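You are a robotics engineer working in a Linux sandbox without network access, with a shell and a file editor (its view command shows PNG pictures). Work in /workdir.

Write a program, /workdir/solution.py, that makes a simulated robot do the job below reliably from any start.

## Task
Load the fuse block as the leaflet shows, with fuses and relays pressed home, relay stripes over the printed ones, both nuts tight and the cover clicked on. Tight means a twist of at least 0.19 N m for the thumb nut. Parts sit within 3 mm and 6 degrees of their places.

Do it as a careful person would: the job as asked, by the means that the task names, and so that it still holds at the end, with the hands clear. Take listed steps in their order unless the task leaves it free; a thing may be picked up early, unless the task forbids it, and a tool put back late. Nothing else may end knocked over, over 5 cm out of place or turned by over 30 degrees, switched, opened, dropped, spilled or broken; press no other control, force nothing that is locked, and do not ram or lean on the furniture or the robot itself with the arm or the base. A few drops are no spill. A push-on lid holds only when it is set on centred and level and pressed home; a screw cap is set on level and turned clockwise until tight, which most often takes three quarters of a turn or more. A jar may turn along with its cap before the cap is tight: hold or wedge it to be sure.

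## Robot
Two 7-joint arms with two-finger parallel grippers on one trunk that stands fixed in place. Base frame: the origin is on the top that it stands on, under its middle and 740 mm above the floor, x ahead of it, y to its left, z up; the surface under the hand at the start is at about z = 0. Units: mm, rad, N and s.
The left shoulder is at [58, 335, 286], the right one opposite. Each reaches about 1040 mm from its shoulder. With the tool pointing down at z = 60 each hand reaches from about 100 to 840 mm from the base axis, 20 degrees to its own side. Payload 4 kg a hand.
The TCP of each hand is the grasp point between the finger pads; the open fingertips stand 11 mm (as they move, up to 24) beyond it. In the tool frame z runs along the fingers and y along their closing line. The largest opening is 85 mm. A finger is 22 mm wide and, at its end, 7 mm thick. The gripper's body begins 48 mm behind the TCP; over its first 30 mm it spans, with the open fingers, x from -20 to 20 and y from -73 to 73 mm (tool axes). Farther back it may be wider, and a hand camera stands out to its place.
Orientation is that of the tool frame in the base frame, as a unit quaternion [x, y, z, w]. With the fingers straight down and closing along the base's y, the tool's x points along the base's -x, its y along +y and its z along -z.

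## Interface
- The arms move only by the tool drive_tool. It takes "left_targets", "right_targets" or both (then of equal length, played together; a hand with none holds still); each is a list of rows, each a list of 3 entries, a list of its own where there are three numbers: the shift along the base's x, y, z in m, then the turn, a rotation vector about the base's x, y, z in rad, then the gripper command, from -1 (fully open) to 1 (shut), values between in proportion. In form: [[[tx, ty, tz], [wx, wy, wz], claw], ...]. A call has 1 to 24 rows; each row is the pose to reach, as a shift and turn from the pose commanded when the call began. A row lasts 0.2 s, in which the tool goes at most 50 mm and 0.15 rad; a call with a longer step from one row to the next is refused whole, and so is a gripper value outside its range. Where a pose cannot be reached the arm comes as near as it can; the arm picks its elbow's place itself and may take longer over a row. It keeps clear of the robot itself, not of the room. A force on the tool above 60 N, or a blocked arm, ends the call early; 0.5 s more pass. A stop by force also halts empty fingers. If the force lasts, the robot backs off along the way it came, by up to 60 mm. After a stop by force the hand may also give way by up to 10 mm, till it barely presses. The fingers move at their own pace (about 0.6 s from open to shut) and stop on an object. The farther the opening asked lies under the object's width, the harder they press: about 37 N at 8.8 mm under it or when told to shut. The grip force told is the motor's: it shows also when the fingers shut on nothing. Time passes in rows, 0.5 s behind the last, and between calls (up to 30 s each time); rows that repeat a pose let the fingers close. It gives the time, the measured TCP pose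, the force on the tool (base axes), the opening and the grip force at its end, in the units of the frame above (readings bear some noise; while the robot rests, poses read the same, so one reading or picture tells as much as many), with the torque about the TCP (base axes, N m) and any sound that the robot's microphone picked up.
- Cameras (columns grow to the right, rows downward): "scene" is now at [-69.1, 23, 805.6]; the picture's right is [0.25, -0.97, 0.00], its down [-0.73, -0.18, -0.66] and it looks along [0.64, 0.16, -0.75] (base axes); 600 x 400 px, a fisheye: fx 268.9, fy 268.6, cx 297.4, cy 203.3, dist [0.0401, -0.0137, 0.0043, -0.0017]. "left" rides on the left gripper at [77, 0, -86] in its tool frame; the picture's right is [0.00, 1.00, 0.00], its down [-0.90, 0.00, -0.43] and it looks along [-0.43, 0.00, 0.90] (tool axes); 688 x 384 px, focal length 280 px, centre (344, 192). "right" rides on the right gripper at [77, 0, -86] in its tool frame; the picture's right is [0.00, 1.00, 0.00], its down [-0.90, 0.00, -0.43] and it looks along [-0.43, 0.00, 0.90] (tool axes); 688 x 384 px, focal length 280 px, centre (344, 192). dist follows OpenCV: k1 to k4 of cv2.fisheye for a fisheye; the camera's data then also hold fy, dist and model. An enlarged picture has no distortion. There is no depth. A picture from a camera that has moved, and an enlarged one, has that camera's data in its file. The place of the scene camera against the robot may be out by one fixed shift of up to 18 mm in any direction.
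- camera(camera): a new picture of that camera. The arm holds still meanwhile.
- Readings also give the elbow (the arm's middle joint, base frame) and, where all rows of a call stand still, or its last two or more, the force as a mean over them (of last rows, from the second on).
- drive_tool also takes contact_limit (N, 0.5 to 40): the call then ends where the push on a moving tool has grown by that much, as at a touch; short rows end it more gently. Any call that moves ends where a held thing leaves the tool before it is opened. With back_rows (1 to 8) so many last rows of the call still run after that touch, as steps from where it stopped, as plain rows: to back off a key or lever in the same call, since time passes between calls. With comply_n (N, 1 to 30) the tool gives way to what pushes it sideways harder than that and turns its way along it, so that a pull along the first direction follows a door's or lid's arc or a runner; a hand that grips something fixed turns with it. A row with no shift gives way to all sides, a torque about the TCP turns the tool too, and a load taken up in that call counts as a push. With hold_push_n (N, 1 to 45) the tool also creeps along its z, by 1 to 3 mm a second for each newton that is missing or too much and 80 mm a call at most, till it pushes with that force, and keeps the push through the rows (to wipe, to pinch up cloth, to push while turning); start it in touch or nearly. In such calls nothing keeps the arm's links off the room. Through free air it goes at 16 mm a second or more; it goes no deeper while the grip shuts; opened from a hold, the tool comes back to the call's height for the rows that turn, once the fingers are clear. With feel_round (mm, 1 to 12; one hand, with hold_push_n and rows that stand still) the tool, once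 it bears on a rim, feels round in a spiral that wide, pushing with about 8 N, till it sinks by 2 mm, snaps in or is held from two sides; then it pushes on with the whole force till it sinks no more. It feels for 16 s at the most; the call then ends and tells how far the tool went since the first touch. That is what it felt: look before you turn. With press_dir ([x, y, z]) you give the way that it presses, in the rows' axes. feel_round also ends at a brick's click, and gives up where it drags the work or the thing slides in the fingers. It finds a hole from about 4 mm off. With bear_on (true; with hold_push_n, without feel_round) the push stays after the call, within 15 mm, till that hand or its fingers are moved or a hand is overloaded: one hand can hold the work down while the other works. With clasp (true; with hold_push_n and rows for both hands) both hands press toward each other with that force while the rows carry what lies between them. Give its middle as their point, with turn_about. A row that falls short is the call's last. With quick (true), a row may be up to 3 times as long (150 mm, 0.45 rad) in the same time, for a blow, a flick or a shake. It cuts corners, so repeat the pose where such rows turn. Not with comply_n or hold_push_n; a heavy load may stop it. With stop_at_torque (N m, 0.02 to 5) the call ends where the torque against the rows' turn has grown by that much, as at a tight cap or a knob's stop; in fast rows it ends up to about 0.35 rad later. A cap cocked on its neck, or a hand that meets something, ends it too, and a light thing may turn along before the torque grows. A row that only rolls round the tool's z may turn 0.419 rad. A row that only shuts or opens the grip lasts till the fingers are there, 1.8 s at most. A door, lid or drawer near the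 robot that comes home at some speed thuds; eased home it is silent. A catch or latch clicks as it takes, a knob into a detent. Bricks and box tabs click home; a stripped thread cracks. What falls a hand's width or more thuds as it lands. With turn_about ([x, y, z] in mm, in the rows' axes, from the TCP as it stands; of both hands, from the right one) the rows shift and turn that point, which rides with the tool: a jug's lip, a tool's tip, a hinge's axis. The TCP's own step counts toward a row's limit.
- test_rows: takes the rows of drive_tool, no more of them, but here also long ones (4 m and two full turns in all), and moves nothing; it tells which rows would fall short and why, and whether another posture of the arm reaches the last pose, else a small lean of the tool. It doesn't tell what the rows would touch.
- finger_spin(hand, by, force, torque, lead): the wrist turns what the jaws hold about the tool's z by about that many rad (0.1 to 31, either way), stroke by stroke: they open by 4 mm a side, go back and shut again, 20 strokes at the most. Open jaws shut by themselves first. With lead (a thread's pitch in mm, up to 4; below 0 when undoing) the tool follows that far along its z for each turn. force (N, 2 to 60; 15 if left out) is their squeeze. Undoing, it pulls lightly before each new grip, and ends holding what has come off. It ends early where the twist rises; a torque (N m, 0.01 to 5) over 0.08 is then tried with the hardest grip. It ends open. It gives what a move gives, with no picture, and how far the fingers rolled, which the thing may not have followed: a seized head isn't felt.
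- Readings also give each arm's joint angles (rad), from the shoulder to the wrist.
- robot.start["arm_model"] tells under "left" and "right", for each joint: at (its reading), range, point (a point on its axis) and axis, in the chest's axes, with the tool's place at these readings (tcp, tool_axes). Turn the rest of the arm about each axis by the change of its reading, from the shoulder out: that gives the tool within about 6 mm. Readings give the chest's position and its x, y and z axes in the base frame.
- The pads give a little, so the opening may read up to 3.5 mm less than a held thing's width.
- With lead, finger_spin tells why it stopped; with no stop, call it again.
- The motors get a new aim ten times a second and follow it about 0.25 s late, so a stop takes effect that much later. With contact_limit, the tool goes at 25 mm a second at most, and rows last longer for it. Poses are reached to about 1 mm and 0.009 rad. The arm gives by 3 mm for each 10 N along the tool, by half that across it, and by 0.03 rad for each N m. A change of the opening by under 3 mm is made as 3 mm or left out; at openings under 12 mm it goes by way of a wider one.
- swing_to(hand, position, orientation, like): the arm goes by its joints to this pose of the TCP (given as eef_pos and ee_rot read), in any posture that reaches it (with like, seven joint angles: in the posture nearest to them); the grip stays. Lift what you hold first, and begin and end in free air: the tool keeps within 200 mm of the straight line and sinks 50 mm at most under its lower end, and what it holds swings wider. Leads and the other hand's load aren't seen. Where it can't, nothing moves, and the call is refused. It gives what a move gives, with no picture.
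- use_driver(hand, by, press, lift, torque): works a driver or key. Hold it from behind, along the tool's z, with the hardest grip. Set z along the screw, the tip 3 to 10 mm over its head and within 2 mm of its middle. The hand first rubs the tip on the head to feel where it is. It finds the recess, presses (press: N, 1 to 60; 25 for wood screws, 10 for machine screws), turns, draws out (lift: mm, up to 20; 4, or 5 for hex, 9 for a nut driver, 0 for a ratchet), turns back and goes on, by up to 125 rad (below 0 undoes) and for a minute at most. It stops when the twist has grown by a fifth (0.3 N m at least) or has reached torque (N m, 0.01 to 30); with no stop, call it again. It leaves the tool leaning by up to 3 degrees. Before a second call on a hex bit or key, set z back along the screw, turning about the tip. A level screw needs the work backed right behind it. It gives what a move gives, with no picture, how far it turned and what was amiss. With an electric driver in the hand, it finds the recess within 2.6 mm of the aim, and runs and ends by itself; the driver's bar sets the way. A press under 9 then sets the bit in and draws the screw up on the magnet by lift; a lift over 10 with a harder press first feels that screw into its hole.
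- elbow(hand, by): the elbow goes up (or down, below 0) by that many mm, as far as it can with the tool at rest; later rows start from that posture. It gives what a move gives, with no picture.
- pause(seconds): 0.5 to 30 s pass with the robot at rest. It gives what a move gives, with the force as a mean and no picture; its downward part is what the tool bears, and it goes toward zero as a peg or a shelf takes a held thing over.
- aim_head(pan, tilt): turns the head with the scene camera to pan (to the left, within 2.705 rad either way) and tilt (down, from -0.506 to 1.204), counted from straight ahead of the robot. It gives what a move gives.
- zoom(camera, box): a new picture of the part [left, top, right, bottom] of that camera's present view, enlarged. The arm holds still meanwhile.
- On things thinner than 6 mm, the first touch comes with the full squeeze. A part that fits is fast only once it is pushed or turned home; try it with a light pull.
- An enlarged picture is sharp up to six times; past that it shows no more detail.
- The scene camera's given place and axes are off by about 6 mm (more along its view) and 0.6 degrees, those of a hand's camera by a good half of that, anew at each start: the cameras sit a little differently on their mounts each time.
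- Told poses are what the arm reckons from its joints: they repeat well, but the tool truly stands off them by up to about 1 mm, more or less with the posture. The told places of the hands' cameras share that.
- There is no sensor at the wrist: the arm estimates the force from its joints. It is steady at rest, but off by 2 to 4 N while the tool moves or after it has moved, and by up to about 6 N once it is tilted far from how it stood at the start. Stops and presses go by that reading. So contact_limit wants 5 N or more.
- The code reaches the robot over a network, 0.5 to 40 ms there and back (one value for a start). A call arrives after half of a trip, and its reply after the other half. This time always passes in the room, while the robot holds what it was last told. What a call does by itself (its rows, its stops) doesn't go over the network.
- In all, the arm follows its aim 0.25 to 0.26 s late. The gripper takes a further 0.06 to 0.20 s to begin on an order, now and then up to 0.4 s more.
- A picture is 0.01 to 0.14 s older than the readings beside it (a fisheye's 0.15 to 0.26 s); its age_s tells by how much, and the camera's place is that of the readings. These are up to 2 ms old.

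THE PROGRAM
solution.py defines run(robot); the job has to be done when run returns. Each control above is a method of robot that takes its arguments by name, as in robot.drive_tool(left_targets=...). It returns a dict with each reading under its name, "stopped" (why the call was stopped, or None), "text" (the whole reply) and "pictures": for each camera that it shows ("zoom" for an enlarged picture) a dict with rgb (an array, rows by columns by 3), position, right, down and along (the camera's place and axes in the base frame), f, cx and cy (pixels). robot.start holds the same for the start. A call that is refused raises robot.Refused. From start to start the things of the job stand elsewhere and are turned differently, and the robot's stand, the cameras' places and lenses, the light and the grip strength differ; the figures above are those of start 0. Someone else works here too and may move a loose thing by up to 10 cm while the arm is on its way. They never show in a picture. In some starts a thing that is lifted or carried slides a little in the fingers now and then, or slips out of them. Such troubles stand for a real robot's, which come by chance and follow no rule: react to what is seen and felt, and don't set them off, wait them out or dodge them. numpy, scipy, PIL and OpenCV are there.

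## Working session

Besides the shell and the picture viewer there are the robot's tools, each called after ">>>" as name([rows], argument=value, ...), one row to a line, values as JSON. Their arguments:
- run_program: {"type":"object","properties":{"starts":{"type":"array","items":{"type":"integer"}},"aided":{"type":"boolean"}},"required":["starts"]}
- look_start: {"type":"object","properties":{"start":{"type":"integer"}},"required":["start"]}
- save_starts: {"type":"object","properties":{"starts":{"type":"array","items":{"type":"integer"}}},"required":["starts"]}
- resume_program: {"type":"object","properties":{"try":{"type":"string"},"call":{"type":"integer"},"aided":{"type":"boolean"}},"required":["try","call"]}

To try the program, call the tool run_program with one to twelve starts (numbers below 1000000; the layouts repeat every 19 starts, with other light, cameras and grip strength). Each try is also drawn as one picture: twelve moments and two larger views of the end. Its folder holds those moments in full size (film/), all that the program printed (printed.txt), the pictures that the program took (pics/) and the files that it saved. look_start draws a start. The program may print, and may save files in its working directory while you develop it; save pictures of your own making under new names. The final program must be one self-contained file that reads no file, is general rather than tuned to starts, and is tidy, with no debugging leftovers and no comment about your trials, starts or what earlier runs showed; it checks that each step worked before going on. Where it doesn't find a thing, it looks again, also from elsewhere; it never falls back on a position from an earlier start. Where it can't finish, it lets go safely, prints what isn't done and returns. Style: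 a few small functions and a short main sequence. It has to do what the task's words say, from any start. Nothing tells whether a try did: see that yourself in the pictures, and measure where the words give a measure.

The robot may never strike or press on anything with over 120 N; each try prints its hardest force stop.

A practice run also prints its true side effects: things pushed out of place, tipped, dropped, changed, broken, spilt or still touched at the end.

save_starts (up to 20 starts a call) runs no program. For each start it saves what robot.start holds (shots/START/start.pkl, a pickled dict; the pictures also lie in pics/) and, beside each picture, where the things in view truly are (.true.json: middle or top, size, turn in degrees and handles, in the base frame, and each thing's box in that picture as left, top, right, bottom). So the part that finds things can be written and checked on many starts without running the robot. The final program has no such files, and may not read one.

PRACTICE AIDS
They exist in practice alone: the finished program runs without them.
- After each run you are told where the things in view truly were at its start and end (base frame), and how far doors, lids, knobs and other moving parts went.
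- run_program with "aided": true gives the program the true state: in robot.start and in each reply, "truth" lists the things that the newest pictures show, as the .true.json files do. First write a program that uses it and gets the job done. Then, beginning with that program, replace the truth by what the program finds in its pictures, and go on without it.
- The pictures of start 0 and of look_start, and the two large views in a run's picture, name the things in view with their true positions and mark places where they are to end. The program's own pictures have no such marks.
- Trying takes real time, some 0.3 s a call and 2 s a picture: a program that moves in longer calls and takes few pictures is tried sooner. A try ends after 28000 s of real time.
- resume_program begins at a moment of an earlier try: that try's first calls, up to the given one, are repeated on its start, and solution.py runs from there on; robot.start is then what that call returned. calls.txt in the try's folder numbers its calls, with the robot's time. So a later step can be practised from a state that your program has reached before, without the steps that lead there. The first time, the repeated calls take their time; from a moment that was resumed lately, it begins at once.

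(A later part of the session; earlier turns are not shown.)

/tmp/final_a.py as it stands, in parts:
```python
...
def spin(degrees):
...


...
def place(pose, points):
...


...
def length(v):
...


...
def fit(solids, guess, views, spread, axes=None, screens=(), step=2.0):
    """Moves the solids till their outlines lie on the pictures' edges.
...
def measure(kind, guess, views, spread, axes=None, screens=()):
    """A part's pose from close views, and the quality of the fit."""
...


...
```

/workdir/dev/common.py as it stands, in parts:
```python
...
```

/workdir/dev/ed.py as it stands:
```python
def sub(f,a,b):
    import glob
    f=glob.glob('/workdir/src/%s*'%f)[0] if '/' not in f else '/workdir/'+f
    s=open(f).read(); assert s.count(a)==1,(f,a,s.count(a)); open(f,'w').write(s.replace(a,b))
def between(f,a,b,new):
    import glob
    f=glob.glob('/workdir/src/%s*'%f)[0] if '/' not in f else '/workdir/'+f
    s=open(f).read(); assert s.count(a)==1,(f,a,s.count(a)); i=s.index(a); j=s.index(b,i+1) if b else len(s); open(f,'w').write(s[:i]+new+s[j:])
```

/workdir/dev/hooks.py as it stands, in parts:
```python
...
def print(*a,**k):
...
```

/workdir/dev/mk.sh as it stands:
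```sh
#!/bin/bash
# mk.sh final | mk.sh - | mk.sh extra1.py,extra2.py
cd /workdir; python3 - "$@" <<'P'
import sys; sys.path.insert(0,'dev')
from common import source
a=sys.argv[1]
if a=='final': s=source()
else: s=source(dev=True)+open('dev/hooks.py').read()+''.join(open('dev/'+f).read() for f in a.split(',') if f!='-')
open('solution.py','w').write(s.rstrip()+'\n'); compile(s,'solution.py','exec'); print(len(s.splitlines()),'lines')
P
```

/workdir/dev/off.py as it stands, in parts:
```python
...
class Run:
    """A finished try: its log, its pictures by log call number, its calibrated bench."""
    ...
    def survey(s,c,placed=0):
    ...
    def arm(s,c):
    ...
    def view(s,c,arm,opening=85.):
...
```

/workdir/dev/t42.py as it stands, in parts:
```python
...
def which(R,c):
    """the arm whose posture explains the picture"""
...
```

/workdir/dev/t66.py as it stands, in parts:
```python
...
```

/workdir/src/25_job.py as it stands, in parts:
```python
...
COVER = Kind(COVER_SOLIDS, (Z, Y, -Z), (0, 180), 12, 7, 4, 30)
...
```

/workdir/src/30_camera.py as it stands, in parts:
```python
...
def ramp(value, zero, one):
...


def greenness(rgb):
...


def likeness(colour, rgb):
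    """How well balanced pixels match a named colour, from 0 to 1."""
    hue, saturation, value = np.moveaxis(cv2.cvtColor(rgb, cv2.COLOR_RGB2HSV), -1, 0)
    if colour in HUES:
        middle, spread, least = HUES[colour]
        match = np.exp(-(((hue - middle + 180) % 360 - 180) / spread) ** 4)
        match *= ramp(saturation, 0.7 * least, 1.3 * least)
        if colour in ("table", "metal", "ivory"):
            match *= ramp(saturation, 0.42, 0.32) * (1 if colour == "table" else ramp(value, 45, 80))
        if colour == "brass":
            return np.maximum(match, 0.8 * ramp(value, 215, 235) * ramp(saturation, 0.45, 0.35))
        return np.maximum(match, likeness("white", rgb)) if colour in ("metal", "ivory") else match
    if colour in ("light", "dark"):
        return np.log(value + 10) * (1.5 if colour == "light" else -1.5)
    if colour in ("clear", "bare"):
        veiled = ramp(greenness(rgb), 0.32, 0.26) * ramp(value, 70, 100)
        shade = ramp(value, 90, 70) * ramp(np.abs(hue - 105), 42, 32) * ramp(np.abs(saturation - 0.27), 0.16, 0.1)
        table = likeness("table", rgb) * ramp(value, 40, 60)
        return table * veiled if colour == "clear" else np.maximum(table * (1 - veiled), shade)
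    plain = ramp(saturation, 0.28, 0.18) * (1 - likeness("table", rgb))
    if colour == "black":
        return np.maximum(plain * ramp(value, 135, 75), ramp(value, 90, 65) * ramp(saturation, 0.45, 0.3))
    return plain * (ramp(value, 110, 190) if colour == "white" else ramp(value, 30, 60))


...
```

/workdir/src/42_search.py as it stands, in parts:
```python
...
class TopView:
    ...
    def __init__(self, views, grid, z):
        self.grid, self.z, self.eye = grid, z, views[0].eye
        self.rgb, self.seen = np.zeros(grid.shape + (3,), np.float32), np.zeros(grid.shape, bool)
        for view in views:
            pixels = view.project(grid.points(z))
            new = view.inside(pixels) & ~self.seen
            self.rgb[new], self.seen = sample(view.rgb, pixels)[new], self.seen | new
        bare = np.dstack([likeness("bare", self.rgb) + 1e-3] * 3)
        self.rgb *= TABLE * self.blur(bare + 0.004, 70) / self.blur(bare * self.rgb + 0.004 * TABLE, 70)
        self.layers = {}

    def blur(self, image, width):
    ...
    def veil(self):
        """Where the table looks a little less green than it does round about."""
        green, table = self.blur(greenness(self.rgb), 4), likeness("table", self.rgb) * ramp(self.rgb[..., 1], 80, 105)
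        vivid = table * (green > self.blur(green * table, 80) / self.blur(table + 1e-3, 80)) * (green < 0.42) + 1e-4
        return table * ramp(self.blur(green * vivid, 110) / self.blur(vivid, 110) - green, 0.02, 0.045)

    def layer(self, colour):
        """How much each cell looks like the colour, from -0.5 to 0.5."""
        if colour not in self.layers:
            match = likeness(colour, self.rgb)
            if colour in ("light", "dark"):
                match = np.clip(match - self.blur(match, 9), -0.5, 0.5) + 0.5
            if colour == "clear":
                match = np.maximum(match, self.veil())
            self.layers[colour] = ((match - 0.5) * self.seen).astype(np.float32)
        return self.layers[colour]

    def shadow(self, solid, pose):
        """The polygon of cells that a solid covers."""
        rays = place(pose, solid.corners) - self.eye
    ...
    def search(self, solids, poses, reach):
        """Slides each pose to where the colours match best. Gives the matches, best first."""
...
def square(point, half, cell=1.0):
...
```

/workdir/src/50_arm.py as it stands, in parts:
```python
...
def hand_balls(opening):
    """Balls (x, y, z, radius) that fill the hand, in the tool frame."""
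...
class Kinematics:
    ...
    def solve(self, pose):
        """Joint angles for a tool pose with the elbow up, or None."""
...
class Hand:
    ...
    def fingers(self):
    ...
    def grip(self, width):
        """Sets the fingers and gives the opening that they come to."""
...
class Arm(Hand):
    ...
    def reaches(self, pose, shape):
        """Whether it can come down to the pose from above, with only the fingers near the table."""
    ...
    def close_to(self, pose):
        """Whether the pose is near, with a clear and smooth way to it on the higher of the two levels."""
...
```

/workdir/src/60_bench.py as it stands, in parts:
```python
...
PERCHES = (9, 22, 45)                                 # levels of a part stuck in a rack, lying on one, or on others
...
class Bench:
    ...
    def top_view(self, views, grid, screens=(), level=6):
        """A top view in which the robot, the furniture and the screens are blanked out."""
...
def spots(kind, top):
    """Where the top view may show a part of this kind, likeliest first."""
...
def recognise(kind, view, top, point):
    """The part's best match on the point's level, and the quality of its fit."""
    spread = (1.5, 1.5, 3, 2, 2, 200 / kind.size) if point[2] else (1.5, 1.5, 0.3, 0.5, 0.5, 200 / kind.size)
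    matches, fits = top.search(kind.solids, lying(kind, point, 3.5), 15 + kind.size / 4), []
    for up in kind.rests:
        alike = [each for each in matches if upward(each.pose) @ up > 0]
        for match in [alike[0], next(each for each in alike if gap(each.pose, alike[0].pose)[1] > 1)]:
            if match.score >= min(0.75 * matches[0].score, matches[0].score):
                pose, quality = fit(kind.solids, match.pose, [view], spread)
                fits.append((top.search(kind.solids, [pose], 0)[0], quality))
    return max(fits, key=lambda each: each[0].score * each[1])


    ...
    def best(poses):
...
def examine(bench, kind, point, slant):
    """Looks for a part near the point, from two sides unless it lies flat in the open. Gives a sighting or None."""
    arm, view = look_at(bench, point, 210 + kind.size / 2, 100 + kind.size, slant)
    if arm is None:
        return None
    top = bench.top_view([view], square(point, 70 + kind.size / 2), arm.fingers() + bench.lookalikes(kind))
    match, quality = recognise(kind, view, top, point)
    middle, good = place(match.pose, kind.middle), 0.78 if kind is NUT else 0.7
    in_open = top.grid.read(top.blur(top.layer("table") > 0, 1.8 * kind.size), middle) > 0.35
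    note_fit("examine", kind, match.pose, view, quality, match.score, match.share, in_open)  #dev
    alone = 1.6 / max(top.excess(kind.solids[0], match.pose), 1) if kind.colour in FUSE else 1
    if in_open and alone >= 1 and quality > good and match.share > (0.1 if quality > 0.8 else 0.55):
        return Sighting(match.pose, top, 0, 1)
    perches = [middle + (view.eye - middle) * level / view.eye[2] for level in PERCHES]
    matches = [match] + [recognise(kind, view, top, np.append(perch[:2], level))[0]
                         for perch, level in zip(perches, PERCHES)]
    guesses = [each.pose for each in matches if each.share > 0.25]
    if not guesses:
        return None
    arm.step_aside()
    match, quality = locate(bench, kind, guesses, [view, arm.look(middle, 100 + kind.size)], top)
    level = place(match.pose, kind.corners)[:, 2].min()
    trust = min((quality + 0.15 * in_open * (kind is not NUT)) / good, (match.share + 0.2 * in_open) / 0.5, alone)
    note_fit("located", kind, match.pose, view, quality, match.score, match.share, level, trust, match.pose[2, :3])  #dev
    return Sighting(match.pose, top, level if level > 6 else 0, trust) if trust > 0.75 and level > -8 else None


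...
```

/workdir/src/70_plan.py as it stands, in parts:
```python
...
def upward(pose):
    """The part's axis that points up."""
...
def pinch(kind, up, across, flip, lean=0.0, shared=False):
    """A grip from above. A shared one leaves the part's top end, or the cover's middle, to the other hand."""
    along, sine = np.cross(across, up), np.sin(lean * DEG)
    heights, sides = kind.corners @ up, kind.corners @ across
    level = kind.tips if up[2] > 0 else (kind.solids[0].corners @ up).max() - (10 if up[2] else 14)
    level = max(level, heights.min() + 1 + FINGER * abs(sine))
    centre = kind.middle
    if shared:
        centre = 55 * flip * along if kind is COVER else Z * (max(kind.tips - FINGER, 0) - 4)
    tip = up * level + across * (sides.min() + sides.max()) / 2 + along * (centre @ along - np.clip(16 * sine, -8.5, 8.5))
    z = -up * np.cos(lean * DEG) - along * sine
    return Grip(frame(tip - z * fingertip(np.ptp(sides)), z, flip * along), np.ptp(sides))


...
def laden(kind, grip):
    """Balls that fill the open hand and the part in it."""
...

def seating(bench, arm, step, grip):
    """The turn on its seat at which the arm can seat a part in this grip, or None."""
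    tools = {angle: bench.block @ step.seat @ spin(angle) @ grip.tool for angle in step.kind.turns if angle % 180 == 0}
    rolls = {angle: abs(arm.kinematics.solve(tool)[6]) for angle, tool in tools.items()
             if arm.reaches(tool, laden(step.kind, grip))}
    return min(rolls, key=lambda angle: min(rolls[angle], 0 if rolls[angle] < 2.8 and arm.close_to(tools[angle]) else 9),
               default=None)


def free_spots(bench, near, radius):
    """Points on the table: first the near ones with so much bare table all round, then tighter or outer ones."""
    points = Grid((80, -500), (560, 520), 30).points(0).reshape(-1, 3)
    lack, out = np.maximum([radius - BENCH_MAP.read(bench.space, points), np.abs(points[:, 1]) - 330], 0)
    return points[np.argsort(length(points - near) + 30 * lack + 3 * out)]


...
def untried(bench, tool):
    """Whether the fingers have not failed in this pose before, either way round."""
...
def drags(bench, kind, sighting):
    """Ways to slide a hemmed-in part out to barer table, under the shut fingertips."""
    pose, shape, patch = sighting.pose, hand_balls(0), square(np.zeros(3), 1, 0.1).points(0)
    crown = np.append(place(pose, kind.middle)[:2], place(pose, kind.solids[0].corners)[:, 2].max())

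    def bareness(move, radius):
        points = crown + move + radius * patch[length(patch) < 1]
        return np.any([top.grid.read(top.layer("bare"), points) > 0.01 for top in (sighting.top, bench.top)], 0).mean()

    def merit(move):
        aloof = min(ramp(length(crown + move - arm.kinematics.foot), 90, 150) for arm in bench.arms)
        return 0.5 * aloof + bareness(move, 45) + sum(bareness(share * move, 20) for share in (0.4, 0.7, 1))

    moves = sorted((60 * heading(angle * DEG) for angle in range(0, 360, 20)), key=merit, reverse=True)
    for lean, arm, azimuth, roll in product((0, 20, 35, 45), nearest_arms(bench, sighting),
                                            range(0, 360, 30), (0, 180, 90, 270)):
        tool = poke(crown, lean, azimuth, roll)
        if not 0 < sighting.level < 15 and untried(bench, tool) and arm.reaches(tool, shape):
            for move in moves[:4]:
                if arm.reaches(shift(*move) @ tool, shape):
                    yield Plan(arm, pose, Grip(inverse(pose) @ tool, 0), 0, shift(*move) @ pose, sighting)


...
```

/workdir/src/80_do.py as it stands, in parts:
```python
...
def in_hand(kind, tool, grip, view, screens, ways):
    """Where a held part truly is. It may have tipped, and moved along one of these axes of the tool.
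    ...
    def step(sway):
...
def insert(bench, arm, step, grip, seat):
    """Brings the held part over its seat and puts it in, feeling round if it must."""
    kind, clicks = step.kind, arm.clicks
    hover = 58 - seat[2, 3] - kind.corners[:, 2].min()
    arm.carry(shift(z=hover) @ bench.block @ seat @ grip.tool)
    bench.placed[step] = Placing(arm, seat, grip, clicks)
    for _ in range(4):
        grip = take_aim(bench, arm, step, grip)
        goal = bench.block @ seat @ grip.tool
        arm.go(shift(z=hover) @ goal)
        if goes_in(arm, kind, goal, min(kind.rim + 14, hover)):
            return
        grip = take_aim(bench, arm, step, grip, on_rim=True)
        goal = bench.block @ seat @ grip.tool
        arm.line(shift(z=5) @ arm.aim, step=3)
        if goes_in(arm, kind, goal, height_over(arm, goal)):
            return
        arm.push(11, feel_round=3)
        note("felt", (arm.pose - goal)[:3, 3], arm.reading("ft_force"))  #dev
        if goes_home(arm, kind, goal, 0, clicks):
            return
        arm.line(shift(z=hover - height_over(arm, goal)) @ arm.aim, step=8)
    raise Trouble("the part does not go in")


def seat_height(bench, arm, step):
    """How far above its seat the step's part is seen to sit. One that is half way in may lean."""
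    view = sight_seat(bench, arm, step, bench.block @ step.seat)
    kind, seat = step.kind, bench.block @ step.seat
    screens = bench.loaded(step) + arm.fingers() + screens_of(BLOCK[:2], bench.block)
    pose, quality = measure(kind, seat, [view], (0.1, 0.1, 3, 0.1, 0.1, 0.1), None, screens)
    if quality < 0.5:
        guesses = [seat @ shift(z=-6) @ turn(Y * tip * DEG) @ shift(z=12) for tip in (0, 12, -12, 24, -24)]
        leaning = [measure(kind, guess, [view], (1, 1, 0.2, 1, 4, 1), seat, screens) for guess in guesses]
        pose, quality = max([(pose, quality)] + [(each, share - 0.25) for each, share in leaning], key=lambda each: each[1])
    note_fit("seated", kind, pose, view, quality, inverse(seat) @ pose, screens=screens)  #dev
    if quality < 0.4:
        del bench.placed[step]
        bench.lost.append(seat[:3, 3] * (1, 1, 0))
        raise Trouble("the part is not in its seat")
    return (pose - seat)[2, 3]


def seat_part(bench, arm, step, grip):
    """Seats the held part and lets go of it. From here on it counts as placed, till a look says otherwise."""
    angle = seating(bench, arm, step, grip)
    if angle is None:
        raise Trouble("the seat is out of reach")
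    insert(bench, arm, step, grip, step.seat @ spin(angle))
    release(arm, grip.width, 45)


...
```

View /workdir/pics/m.png

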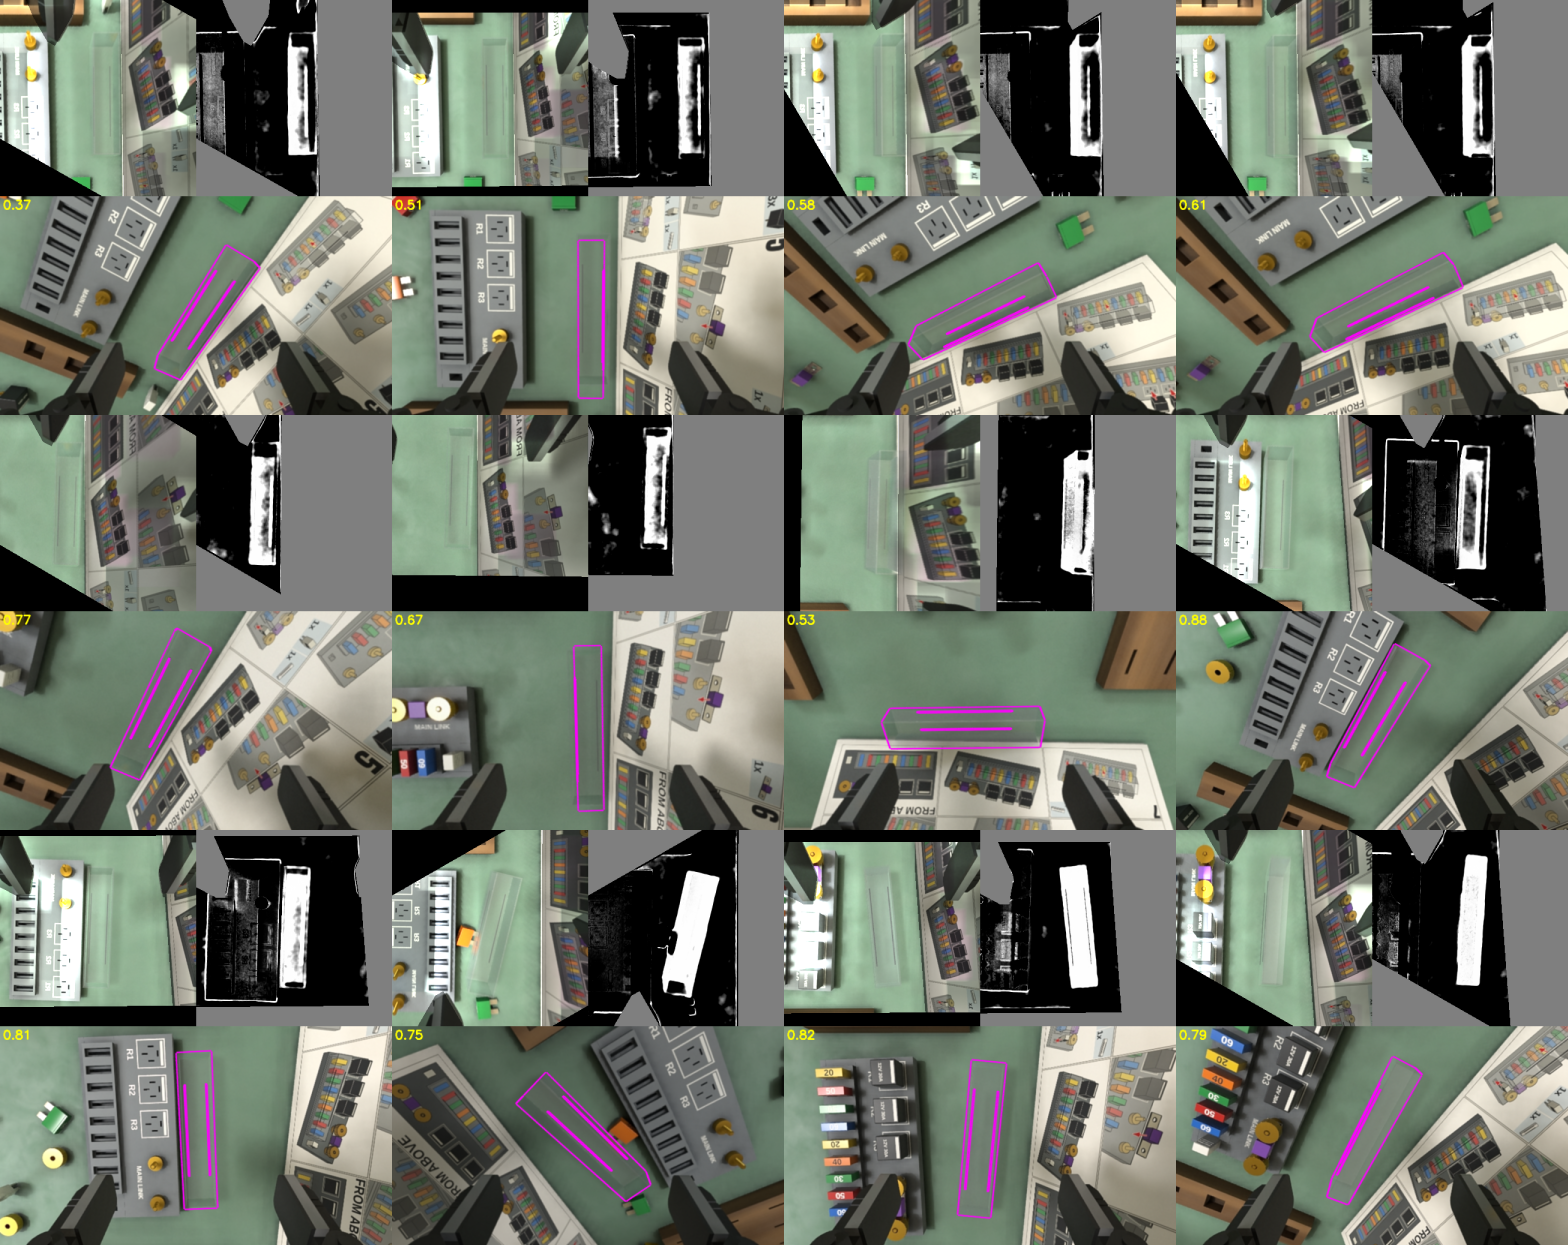

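```bash
cd /workdir && cat > /tmp/e1.py <<'E'
from ed import *
sub('42','''        bare = np.dstack([likeness("bare", self.rgb) + 1e-3] * 3)
''','''        self.green, bare = greenness(self.rgb), np.dstack([likeness("bare", self.rgb) + 1e-3] * 3)
''')
sub('42','''        green, table = self.blur(greenness(self.rgb), 4), likeness("table", self.rgb) * ramp(self.rgb[..., 1], 80, 105)
''','''        green, table = self.blur(self.green, 4), likeness("table", self.rgb) * ramp(self.rgb[..., 1], 80, 105)
''')
sub('42','''(green < 0.42) + 1e-4''','''(green < 0.46) + 1e-4''')
E
PYTHONPATH=dev python3 /tmp/e1.py && time python3 dev/t66.py
```

```text
052_start83 237 [-0. -0. -1.] 0.38 0.66 [481. -59.  15.]
052_start83 243 [-0. -0. -1.] 0.86 0.57 [478. -58.  15.]
052_start83 249 [0. 1. 0.] 0.59 0.65 [472. -57.  20.]
052_start83 252 [0. 1. 0.] 0.61 0.64 [473. -58.  20.]
050_start81 2027 [-0. -0. -1.] 0.76 0.71 [486. -71.  15.]
050_start81 2045 [-0. -0. -1.] 0.71 0.6 [486. -73.  15.]
050_start81 2184 [-0. -0. -1.] 0.53 0.56 [486. -68.  15.]
052_start80 175 [-0. -0. -1.] 0.88 0.7 [389. -61.  15.]
052_start80 214 [-0. -0. -1.] 0.81 0.84 [390. -62.  15.]
052_start76 252 [-0. -0. -1.] 0.75 0.79 [442.  38.  15.]
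050_start80 1855 [0. 0. 1.] 0.82 0.92 [444. -52.  15.]
050_start80 1890 [0. 1. 0.] 0.8 0.86 [445. -62.  21.]
real	1m21.688s
user	1m25.467s
sys	0m3.107s
```

View /workdir/pics/m.png

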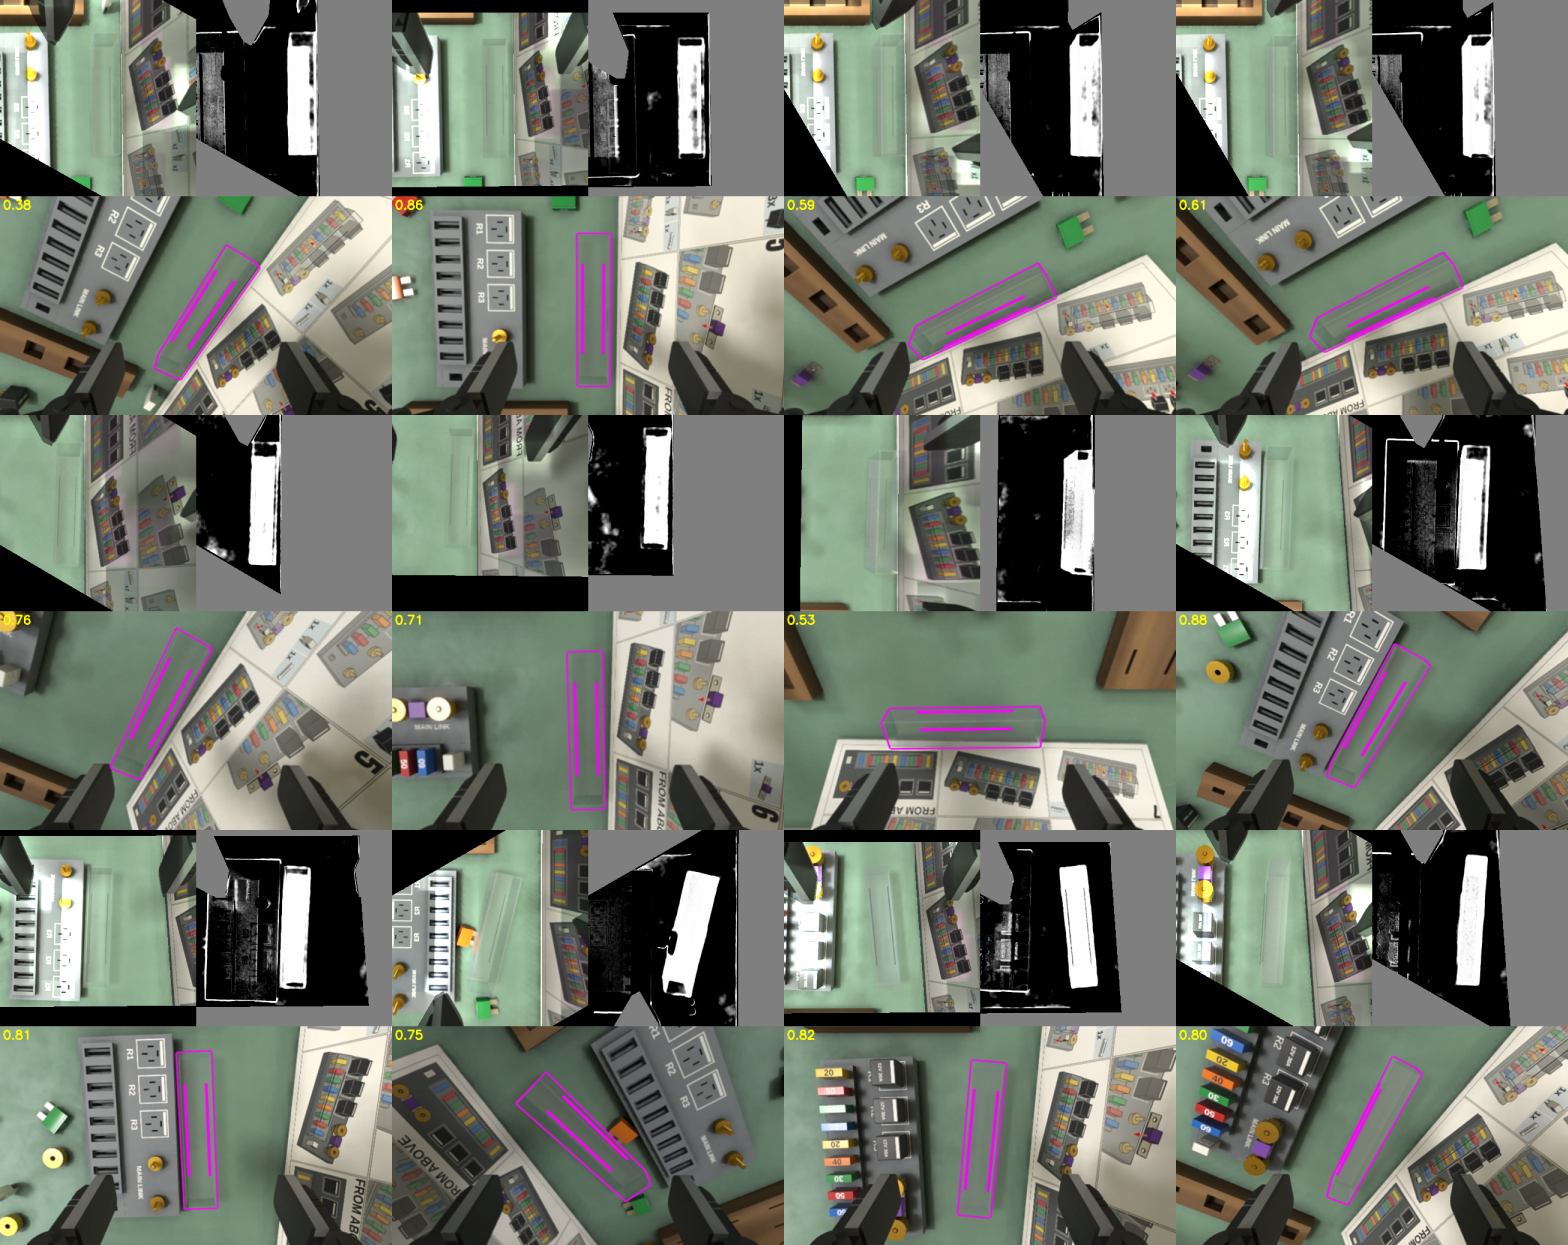

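```bash
cd /workdir && cat > /tmp/e2.py <<'E'
from ed import *
between('30','''    if colour in ("clear", "bare"):''','''    plain = ramp''','''    if colour == "clear":
        return likeness("table", rgb) * ramp(greenness(rgb), 0.44, 0.24) * ramp(value, 65, 90)
    if colour == "bare":
        veiled = ramp(greenness(rgb), 0.32, 0.26) * ramp(value, 70, 100)
        shade = ramp(value, 90, 70) * ramp(np.abs(hue - 105), 42, 32) * ramp(np.abs(saturation - 0.27), 0.16, 0.1)
        return np.maximum(likeness("table", rgb) * ramp(value, 40, 60) * (1 - veiled), shade)
''')
sub('42','''np.maximum(match, self.veil())''','''np.maximum(ramp(match, 0.6, 0.9), self.veil())''')
E
PYTHONPATH=dev python3 /tmp/e2.py && sed -n 25,42p src/30* && time python3 dev/t66.py
```

```text
            match *= ramp(saturation, 0.42, 0.32) * (1 if colour == "table" else ramp(value, 45, 80))
        if colour == "brass":
            return np.maximum(match, 0.8 * ramp(value, 215, 235) * ramp(saturation, 0.45, 0.35))
        return np.maximum(match, likeness("white", rgb)) if colour in ("metal", "ivory") else match
    if colour in ("light", "dark"):
        return np.log(value + 10) * (1.5 if colour == "light" else -1.5)
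    if colour == "clear":
        return likeness("table", rgb) * ramp(greenness(rgb), 0.44, 0.24) * ramp(value, 65, 90)
    if colour == "bare":
        veiled = ramp(greenness(rgb), 0.32, 0.26) * ramp(value, 70, 100)
        shade = ramp(value, 90, 70) * ramp(np.abs(hue - 105), 42, 32) * ramp(np.abs(saturation - 0.27), 0.16, 0.1)
        return np.maximum(likeness("table", rgb) * ramp(value, 40, 60) * (1 - veiled), shade)
    plain = ramp(saturation, 0.28, 0.18) * (1 - likeness("table", rgb))
    if colour == "black":
        return np.maximum(plain * ramp(value, 135, 75), ramp(value, 90, 65) * ramp(saturation, 0.45, 0.3))
    return plain * (ramp(value, 110, 190) if colour == "white" else ramp(value, 30, 60))


052_start83 237 [-0. -0. -1.] 0.37 0.65 [481. -59.  15.]
052_start83 243 [-0. -0. -1.] 0.74 0.58 [478. -58.  15.]
052_start83 249 [-0. -0. -1.] 0.72 0.63 [477. -58.  15.]
052_start83 252 [-0. -0. -1.] 0.74 0.61 [477. -57.  15.]
050_start81 2027 [-0. -0. -1.] 0.72 0.71 [486. -71.  15.]
050_start81 2045 [-0. -0. -1.] 0.69 0.6 [486. -73.  15.]
050_start81 2184 [-0. -0. -1.] 0.57 0.57 [486. -68.  15.]
052_start80 175 [-0. -0. -1.] 0.91 0.7 [389. -61.  15.]
052_start80 214 [-0. -0. -1.] 0.81 0.84 [390. -62.  15.]
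052_start76 252 [-0. -0. -1.] 0.74 0.8 [442.  38.  15.]
050_start80 1855 [0. 0. 1.] 0.83 0.92 [444. -52.  15.]
050_start80 1890 [0. 1. 0.] 0.9 0.88 [445. -62.  21.]
real	1m22.963s
user	1m26.769s
sys	0m3.245s
```

```bash
cd /workdir && tail -25 runs/050_start74/log.txt | cut -c1-230; cat dev/hooks.py | head -70; cat dev/t60.py
```

```text
[1843|3126] spots 241@142,-51
[1847|3135] examine d194 q 0.88 at [140.4 -50.5  29. ] up [0. 0. 1.] 169.33 0.78905815 True
[1847|3135] PLAN fuse puller right w 18.0 m 6 z [ 0. -0. -1.] landing None
[1854|3152] pick d195 q 0.84 at [138.6 -50.7  29. ] up [0. 0. 1.] 1 [-0. -0.  1.]
[1861|3165] block d196 q 0.85 [ 0.1 -0.2  0.4  0.   0.2 -0.8]
[1861|3165] in hand d197 q 0.68 at [285.8  45.8  87.8] up [0. 0. 1.] [ 0.5  0.3  0.  -0.1  1.8  0. ]
[1864|3171]   call right drive_tool stopped in row 10 (right hand): CONTACT
[1872|3178] touch 12.71 [ 0.05 -0.54 -0.19] [-0.9 -0.4  0.4]
[1875|3181] block d198 q 0.8 [-0.2 -0.3  0.4 -0.   0.1 -0.1]
[1875|3181] seated d199 q 0.83 at [284.2  44.6  36.6] up [0. 0. 1.] [ 0.   0.   0.4 -0.  -0.  -0. ]
[1881|3188] find 0.83
[1881|3188] survey d200 [321.3 140.8   0.   -0.   -0.  -92.4] cpu 94.12
[1881|3188] spots 3186@453,89 2409@450,107
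[1884|3195] examine d201 q 0.95 at [446.2  92.8  15. ] up [0. 0. 1.] 3270.36 0.66573614 True
[1884|3195] PLAN cover left w 41.0 m 6 z [-0. -0. -1.] landing None
[1887|3200] pick d202 q 0.88 at [446.1  92.6  15. ] up [0. 0. 1.] 1 [-0. -0.  1.]
[1894|3210] block d203 q 0.76 [ 0.1 -0.  -0.1 -0.  -0.  -0.7]
[1894|3210] in hand d204 q 0.75 at [290.9 154.6  72.7] up [0. 0. 1.] [-0.2  0.4 -0.  -0.3 -0.  -0.3]
[1897|3216]   call left drive_tool stopped in row 13 (left hand): CONTACT
[1897|3216] touch 1.43 [-0.1  -0.02  1.43] [1.  1.2 1.3]
[1899|3218]   call left drive_tool heard: snap
[1900|3218] pressed 1 [0.1  0.08 0.13] [0.8 1.  1.7]
[1903|3221] block d205 q 0.8 [ 0.2 -0.1 -0.3 -0.1 -0.1 -0.1]
[1903|3221] seated d206 q 0.71 at [290.9 154.2  36.5] up [0. 0. 1.] [-0.  -0.   1.9  0.   0.  -0.1]
[1908|3229] PRINT The fuse block is loaded.

# ---- development hooks
import time as _time
np.set_printoptions(precision=2, suppress=True, linewidth=250)
_S={'n':0,'calls':0,'truth':None,'t':0,'k':0}
_LOG=open('log.txt','w')
def note(*a):
    print('[%d|%.0f]'%(_S['calls'],_S['t']),*[round(x,2) if isinstance(x,float) else x for x in a],file=_LOG,flush=True)
_print=print
def print(*a,**k):
    _print(*a,**k)
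    if 'file' not in k: note('PRINT',*a)
def note_call(arm,control,reply):
    _S['t']=reply.get('time_s',_S['t'])
    if 'truth' in reply: _S['truth']=reply['truth']
    extra=[l for l in reply['text'].splitlines() if not l.split(':')[0].startswith(('left_','right_','chest','head','time_s','truth','left joints','right joints','stops so far'))]
    if control!='zoom' and (reply['stopped'] or any(extra)): note('  call',arm.name,control,' | '.join(extra).replace('the force on the tool changed by as much as was asked; the commanded pose now lies on the row\'s line, as far along as the tool got','CONTACT')[:260])
def _save(tag,im):
    _S['n']+=1; name='d%03d_%s.jpg'%(_S['n'],tag.replace(' ','')); cv2.imwrite(name,np.clip(im,0,255).astype(np.uint8)[:,:,::-1]); return name[:4]
def _overlay(view,solids,pose,screens=()):
    im=np.clip(view.rgb,0,255).astype(np.uint8)
    try: p,n,o=edge_points(solids,pose,view,screens,1.5)
    except ValueError: return im
    for a in view.project(p): cv2.circle(im,tuple((a*16).astype(int).tolist()),14,(255,0,255),-1,cv2.LINE_AA,4)
    return im
def _short(x):
    return np.append(x[:3,3],np.degrees(rotation_between(np.eye(4),x))).round(1) if getattr(x,'shape',0)==(4,4) else x
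def note_fit(tag,kind,pose,view,q,*more,screens=()):
    note(tag,_save(tag,_overlay(view,kind.solids,pose,screens)),'q',float(q),'at',place(pose,kind.middle).round(1),'up',upward(pose),*[_short(m) for m in more])
def note_block(bench,pose,view,q,screens,solids):
    note('block',_save('block',_overlay(view,solids,pose,screens)),'q',float(q),_short(inverse(bench.block)@pose))
def note_survey(bench,views):
    t=bench.top; im=t.rgb*(.35+.65*t.seen[...,None]); note('survey',_save('survey',np.rot90(im)[:,::-1]),_short(bench.block),'cpu',_time.process_time())
def note_plan(step,plan):
    note('PLAN',step.name,plan.arm.name,'w',plan.grip.width,'m',plan.margin,'z',(plan.pose@plan.grip.tool)[:3,2],'landing',None if plan.landing is None else (plan.landing[:3,3].round(),upward(plan.landing)))
class _Count:
    def __init__(s,r): s._r=r
    def __getattr__(s,k):
        f=getattr(s._r,k)
        if k in('start','Refused'): return f
        def g(**a):
            _S['calls']+=1; return f(**a)
        return g
_run=run
def run(robot): _run(_Count(robot))
import sys,time; sys.path.insert(0,'/workdir/dev')
from off import *
import off
from t42 import which
off.note=lambda *a:None
names={s.name:i for i,s in enumerate(ALL)}
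def ratio(kind,top,pose):
    own=np.zeros(top.grid.shape,np.uint8); paint(own,top.shadow(kind.solids[0],pose),1)
    return joined(top.layer(kind.colour)>0,own>0).sum()/own.sum()
for r in sys.argv[1:]:
    R=Run(r); out=[]
    for i,l in enumerate(R.L):
        if '] PLAN' not in l: continue
        name=re.search(r'PLAN (.*?) (left|right)',l).group(1); k=ALL[names[name]].kind
        if names[name]>8: continue
        e=[x for x in R.L[:i] if '] examine' in x][-1]; c=R.num(e)
        b=R.b; b.placed={}
        a,pt=which(R,c); v=R.view(c,a)
        top=b.top_view([v],square(pt,85),a.fingers()); m,q=recognise(k,v,top,pt)
        out.append('%s:%.1f(q%.2f%s)'%(name.split()[0][:3],ratio(k,top,m.pose),q,'' if upward(m.pose)[0] else ' up'+str(upward(m.pose))))
    print(r,*out,flush=True)
```

```bash
cd /workdir && nproc && cat > dev/t67.py <<'E'
import sys,time; sys.path.insert(0,'/workdir/dev')
from off import *
import off
from t42 import which
off.note=lambda *a:None; off.note_fit=lambda *a,**k:None
for r in sys.argv[1:]:
    R=Run(r); i=[i for i,l in enumerate(R.L) if 'PLAN cover' in l][0]
    num=lambda l,k:np.array(re.search(k+r' \[([^\]]*)\]',l).group(1).split(),float)
    q0=lambda l:float(re.search(r' q ([-\d.]+)',l).group(1))
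    e=[x for x in R.L[:i] if '] examine' in x][-1]; c=R.num(e); b=R.survey(c,16)
    sp=spots(COVER,b.top)
    a,pt=which(R,c); v=R.view(c,a); top=b.top_view([v],square(pt,70+COVER.size/2),a.fingers()); m,q=recognise(COVER,v,top,pt)
    out=['spots',[int(length((p-num(e,'at'))[:2])) for p in sp],'ex %.2f->%.2f'%(q0(e),q),'share %.2f'%m.share,upward(m.pose),(place(m.pose,COVER.middle)-num(e,'at')).round(1)]
    a=b.arms['PLAN cover right' in R.L[i]]
    e=[x for x in R.L[i:] if '] pick' in x][0]; v=R.view(R.num(e),a,53.)
    pose,q=measure(COVER,m.pose,[v],(2.5,2.5,.5,.3,.3,120/187),None,a.fingers())
    out+=['pick %.2f->%.2f'%(q0(e),q),(place(pose,COVER.middle)-num(e,'at')).round(1)]
    e=[x for x in R.L[i:] if '] in hand' in x][0]; v=R.view(R.num(e),a,40.)
    try:
        g=pinch(COVER,Z,Y,1); res=[]
        off.note_fit=lambda t,k,p,v,q,*m,**kk:res.append(q)
        pose=in_hand(COVER,a.pose,g,v,a.fingers(),[X,Z]); out+=['hand %.2f->%.2f'%(q0(e),res[0]),(place(pose,COVER.middle)-num(e,'at')).round(1)]
    except Trouble as t: out+=['hand %.2f'%q0(e),t]
    print(r,*out,flush=True)
E
time (for s in 74 75 76 77 78 79 80 81 82 83 84 85; do echo 050_start$s; done | OMP_NUM_THREADS=1 xargs -P 4 -n 1 python3 dev/t67.py)
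```

```text
2
050_start76 spots [1, 37] ex 0.91->0.88 share 0.91 [0. 0. 1.] [0. 0. 0.] pick 0.94->0.85 [-0.  -0.   0.2] hand 0.85->0.84 [-0.1  0.2  0.6]
050_start74 spots [4, 13] ex 0.95->0.91 share 0.90 [0. 0. 1.] [-0.   0.1 -0. ] pick 0.88->0.86 [0.  0.1 0.1] hand 0.75->0.75 [-0.   0.2  0.5]
050_start77 spots [1, 37, 410] ex 0.87->0.79 share 0.90 [0. 0. 1.] [-0.1 -0.1  0. ] pick 0.85->0.78 [-0.  -0.1  0.1] hand 0.81->0.77 [-0.   0.3  0.1]
050_start75 spots [8, 12, 485] ex 0.86->0.85 share 0.91 [0. 0. 1.] [-0. -0.  0.] pick 0.88->0.89 [ 1.  -0.  -0.8] hand 0.78->0.75 [ 0.1 -0.2 -1.3]
050_start78 spots [7, 12, 475, 425] ex 0.94->0.83 share 0.87 [0. 0. 1.] [-0. -0.  0.] pick 0.94->0.90 [-0.  -0.   0.2] hand 0.81->0.80 [0.  0.2 0.6]
050_start79 spots [2, 40] ex 0.95->0.91 share 0.92 [0. 0. 1.] [ 0. -0.  0.] pick 0.94->0.91 [-0.  -0.   0.2] hand 0.87->0.84 [-0.  -0.3 -0.8]
050_start82 spots [3, 23] ex 0.87->0.84 share 0.92 [0. 0. 1.] [-0.1  0.1  0.1] pick 0.92->0.90 [0.  0.  0.2] hand 0.83->0.80 [-0.1 -1.3  0.2]
050_start85 spots [4] ex 0.94->0.91 share 0.90 [0. 0. 1.] [ 0. -0.  0.] pick 0.95->0.92 [0.  0.  0.1] hand 0.84->0.84 [0.  0.1 0.5]
050_start83 spots [1, 43] ex 0.85->0.76 share 0.91 [0. 0. 1.] [-0.1  0.1  0. ] pick 0.85->0.88 [ 0.2 -2.2  0.1] hand 0.74->0.76 [ 0.1  1.4 -1.2]
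050_start84 spots [6, 13] ex 0.88->0.88 share 0.93 [0. 0. 1.] [-0.   0.1  0. ] pick 0.93->0.86 [ 0.2 -2.6  0.1] hand 0.84->0.82 [0.1 0.2 0.5]Traceback (most recent call last):
  File "/workdir/dev/t67.py", line 18, in <module>
    e=[x for x in R.L[i:] if '] in hand' in x][0]; v=R.view(R.num(e),a,40.)
      ~~~~~~~~~~~~~~~~~~~~~~~~~~~~~~~~~~~~~~~~^^^
IndexError: list index out of range
Traceback (most recent call last):
  File "/workdir/dev/t67.py", line 18, in <module>
    e=[x for x in R.L[i:] if '] in hand' in x][0]; v=R.view(R.num(e),a,40.)
      ~~~~~~~~~~~~~~~~~~~~~~~~~~~~~~~~~~~~~~~~^^^
IndexError: list index out of range

real	1m41.376s
user	3m10.539s
sys	0m5.881s
```

```bash
cd /workdir && grep -A12 'PLAN cover' runs/050_start83/log.txt | cut -c1-200 | head -12; grep -B1 -A12 'PLAN cover' runs/050_start84/log.txt | cut -c1-200 | head -12; grep -B1 -A12 'PLAN cover' runs/050_start82/log.txt | cut -c1-200 | head -12; diff /tmp/src_050/20_shapes.py src/20_shapes.py
```

```text
[1750|3000] PLAN cover right w 41.0 m 6 z [ 0. -0. -1.] landing None
[1754|3015] pick d197 q 0.85 at [460.3 -46.1  15. ] up [0. 0. 1.] 1 [0. 0. 1.]
[1762|3032] block d198 q 0.76 [ 0.5 -0.5 -0.5  0.3 -0.2  0.4]
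[1762|3032] in hand d199 q 0.74 at [301.2 -38.1  73.3] up [0. 0. 1.] [ 0.6  0.9 -0.1  0.2  0.1  0.1]
[1765|3038]   call right drive_tool stopped in row 10 (right hand): CONTACT
[1769|3041] touch 7.14 [0.46 0.2  4.54] [2.3 0.1 0.9]
[1776|3048]   step 1.5 [ 0.1  0.  -0.7] [-1.1 -2.3 33.2] [ -1.84  -1.89 -15.4 ] 0
[1777|3049]   step -1.5 [ 0.1  0.  -0.8] [ 0.7  1.5 29.5] [ -2.37  -4.08 -14.8 ] 0
[1778|3050]   step -3 [ 0.1 -0.1 -0.9] [ 0.   4.7 30.9] [ -2.45  -6.62 -16.05] 0
[1780|3052]   step 3 [ 0.1 -0.1 -0.9] [ 0.4 -4.3 33.3] [ -2.55  -1.3  -15.7 ] 0
[1782|3053] pressed 0 [0.66 0.1  4.44] [0.7 0.6 1.1]
[1782|3053] PRINT cover: the part does not click home
[2009|3462] examine d227 q 0.88 at [402.1  14.5  15. ] up [0. 0. 1.] 3963.25 0.80629283 True
[2009|3462] PLAN cover left w 41.0 m 6 z [ 0.  0. -1.] landing None
[2013|3477] pick d228 q 0.93 at [402.4  15.   15.2] up [0. 0. 1.] 1 [ 0. -0.  1.]
[2021|3495] block d229 q 0.73 [-1.5  0.4 -0.3  0.   0.1  0.1]
[2021|3495] in hand d230 q 0.84 at [241.9  51.8  72.6] up [0. 0. 1.] [-2.2  0.8 -0.1 -0.2 -0.1  0.3]
[2024|3501]   call left drive_tool stopped in row 12 (left hand): CONTACT
[2024|3501] touch 1.78 [ 0.16 -0.22  1.78] [0.4 0.8 1. ]
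[2026|3503]   call left drive_tool heard: snap
[2027|3503] pressed 1 [ 0.36 -0.42  0.48] [-0.7  2.1  1.8]
[2030|3506] block d231 q 0.75 [-0.   0.1  0.1  0.2  0.2 -0.1]
[2030|3506] seated d232 q 0.78 at [241.7  50.9  36.9] up [0. 0. 1.] [ 0.   0.   2.1 -0.   0.  -0. ]
[2035|3515] PRINT The fuse block is loaded.
[1602|2742] examine d183 q 0.87 at [470.   63.1  15. ] up [0. 0. 1.] 3656.81 0.74587697 True
[1602|2742] PLAN cover left w 41.0 m 6 z [ 0.  0. -1.] landing None
[1606|2758] pick d184 q 0.92 at [470.2  63.3  15. ] up [0. 0. 1.] 1 [-0. -0.  1.]
[1614|2775] block d185 q 0.73 [ 0.2 -1.2 -0.2  0.  -0.1  0.3]
[1614|2775] in hand d186 q 0.83 at [309.2  21.1  72.6] up [0. 0. 1.] [ 0.3  0.  -0.1 -0.1  0.1 -0.2]
[1617|2780]   call left drive_tool stopped in row 11 (left hand): CONTACT
[1617|2780] touch 1.6 [0.54 0.85 1.6 ] [-1.2  0.2 -0.4]
[1621|2784]   call left drive_tool heard: snap
[1622|2785] pressed 1 [0.54 1.15 0.5 ] [0.9 2.2 0.4]
[1625|2787] block d187 q 0.74 [ 0.4  0.1  0.5 -0.  -0.2 -0. ]
[1625|2787] seated d188 q 0.76 at [309.1  20.1  35.7] up [0. 0. 1.] [-0.1  0.2  0.4 -0.1  0.   0. ]
[1630|2796] PRINT The fuse block is loaded.
78c78
< COVER_SOLIDS = [box("clear", 187, 41, 0, 30)] + [mark("dark", 120, 1.6, 30.4, 0, y) for y in (-14, 14)]
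---
> COVER_SOLIDS = [box("clear", 187, 41, 0, 30)] + [box("dark", 120, 1.6, 29.6, 30.4, 0, y) for y in (-14, 14)]
```

```bash
cd /workdir && cat > /tmp/e3.py <<'E'
from ed import *
between('70','def seating(','def free_spots','''def seating(bench, arm, step, grip):
    """The turn on its seat at which the arm can seat a part in this grip, or None. A short way there is best."""
    options = []
    for angle in step.kind.turns:
        tool = bench.block @ step.seat @ spin(angle) @ grip.tool
        if angle % 180 == 0 and arm.reaches(tool, laden(step.kind, grip)):
            roll = abs(arm.kinematics.solve(tool)[6])
            options.append((roll > 2.8 or not arm.close_to(tool), roll, angle))
    return min(options)[2] if options else None


''')
sub('70','''    """Ways to slide a hemmed-in part out to barer table, under the shut fingertips."""
    pose, shape, patch = sighting.pose, hand_balls(0), square(np.zeros(3), 1, 0.1).points(0)
    crown = np.append(place(pose, kind.middle)[:2], place(pose, kind.solids[0].corners)[:, 2].max())

    def bareness(move, radius):
        points = crown + move + radius * patch[length(patch) < 1]
''','''    """Ways to slide a hemmed-in part out to barer table, under the shut fingertips.

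    There are none for a part that is stuck in a rack, or for the cover with its open side up.
    """
    pose, shape, patch = sighting.pose, hand_balls(0), square(np.zeros(3), 1, 0.1).points(0)
    if 0 < sighting.level < 15 or (kind is COVER and upward(pose)[2] < 0):
        return
    crown = np.append(place(pose, kind.middle)[:2], place(pose, kind.solids[0].corners)[:, 2].max())
    spine = crown + np.outer((-1, 0, 1), pose[:3, 0]) * max(kind.size / 2 - 35, 0)

    def bareness(move, radius):
        points = spine[:, None] + move + radius * patch[length(patch) < 1]
''')
sub('70','''        if not 0 < sighting.level < 15 and untried(bench, tool) and arm.reaches(tool, shape):''','''        if untried(bench, tool) and arm.reaches(tool, shape):''')
sub('60','''    """The part's best match on the point's level, and the quality of its fit."""''','''    """The part's likeliest matches on the point's level, best first, each with the quality of its fit."""''')
sub('60','''    return max(fits, key=lambda each: each[0].score * each[1])
''','''    return sorted(fits, key=lambda each: -each[0].score * each[1])
''')
sub('60','''    match, quality = recognise(kind, view, top, point)
''','''    fits = recognise(kind, view, top, point)[:3]
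    match, quality = fits[0]
''')
sub('60','''    matches = [match] + [recognise(kind, view, top, np.append(perch[:2], level))[0]
                         for perch, level in zip(perches, PERCHES)]
    guesses = [each.pose for each in matches if each.share > 0.25]
''','''    fits += [recognise(kind, view, top, np.append(perch[:2], level))[0] for perch, level in zip(perches, PERCHES)]
    guesses = [each.pose for each, _ in fits if each.share > 0.25]
''')
sub('70','''    tip = up * level + across * (sides.min() + sides.max()) / 2 + along * (centre @ along - np.clip(16 * sine, -8.5, 8.5))
''','''    offset = centre @ along - np.clip(16 * sine, -8.5, 8.5)
    tip = up * level + across * (sides.min() + sides.max()) / 2 + along * offset
''')
sub('80','''        pose, quality = max([(pose, quality)] + [(each, share - 0.25) for each, share in leaning], key=lambda each: each[1])
''','''        options = [(pose, quality)] + [(each, share - 0.25) for each, share in leaning]
        pose, quality = max(options, key=lambda each: each[1])
''')
sub('80','''    """Brings the held part over its seat and puts it in, feeling round if it must."""''','''    """Brings the held part over its seat and puts it in, feeling round if it must.

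    Once it is over its seat it counts as placed, till a look says otherwise.
    """''')
sub('80','''    """Seats the held part and lets go of it. From here on it counts as placed, till a look says otherwise."""''','''    """Seats the held part and lets go of it."""''')
E
PYTHONPATH=dev python3 /tmp/e3.py && sed -i 's/m,q=recognise(\([^)]*\))/m,q=recognise(\1)[0]/' dev/t60.py dev/t62.py dev/t63.py dev/t66.py dev/t67.py && dev/mk.sh - && awk 'length>120 && !/#dev/ {print FILENAME": "FNR}' src/* ; time (echo 050_start74 050_start77 | tr ' ' '\n' | OMP_NUM_THREADS=1 xargs -P 2 -n 1 python3 dev/t60.py)
```

```text
1910 lines
050_start77 yel:1.0(q0.91) red:0.8(q0.98) gre:1.0(q0.93) blu:1.0(q0.98) yel:1.0(q0.91) ora:0.4(q0.99) gre:0.9(q0.92) red:0.9(q0.91) red:0.9(q0.98) blu:1.0(q0.93)
050_start74 yel:0.9(q0.99) red:0.9(q0.98) gre:1.0(q0.99) blu:1.0(q0.96) blu:0.9(q0.93) blu:1.0(q0.98) yel:1.0(q0.99) yel:1.0(q0.98) ora:0.9(q0.99) gre:0.9(q0.99) gre:0.9(q0.88) gre:0.9(q0.97) red:0.8(q0.98) red:0.9(q0.95) blu:1.0(q0.96)
real	0m5.698s
user	0m8.838s
sys	0m0.668s
```

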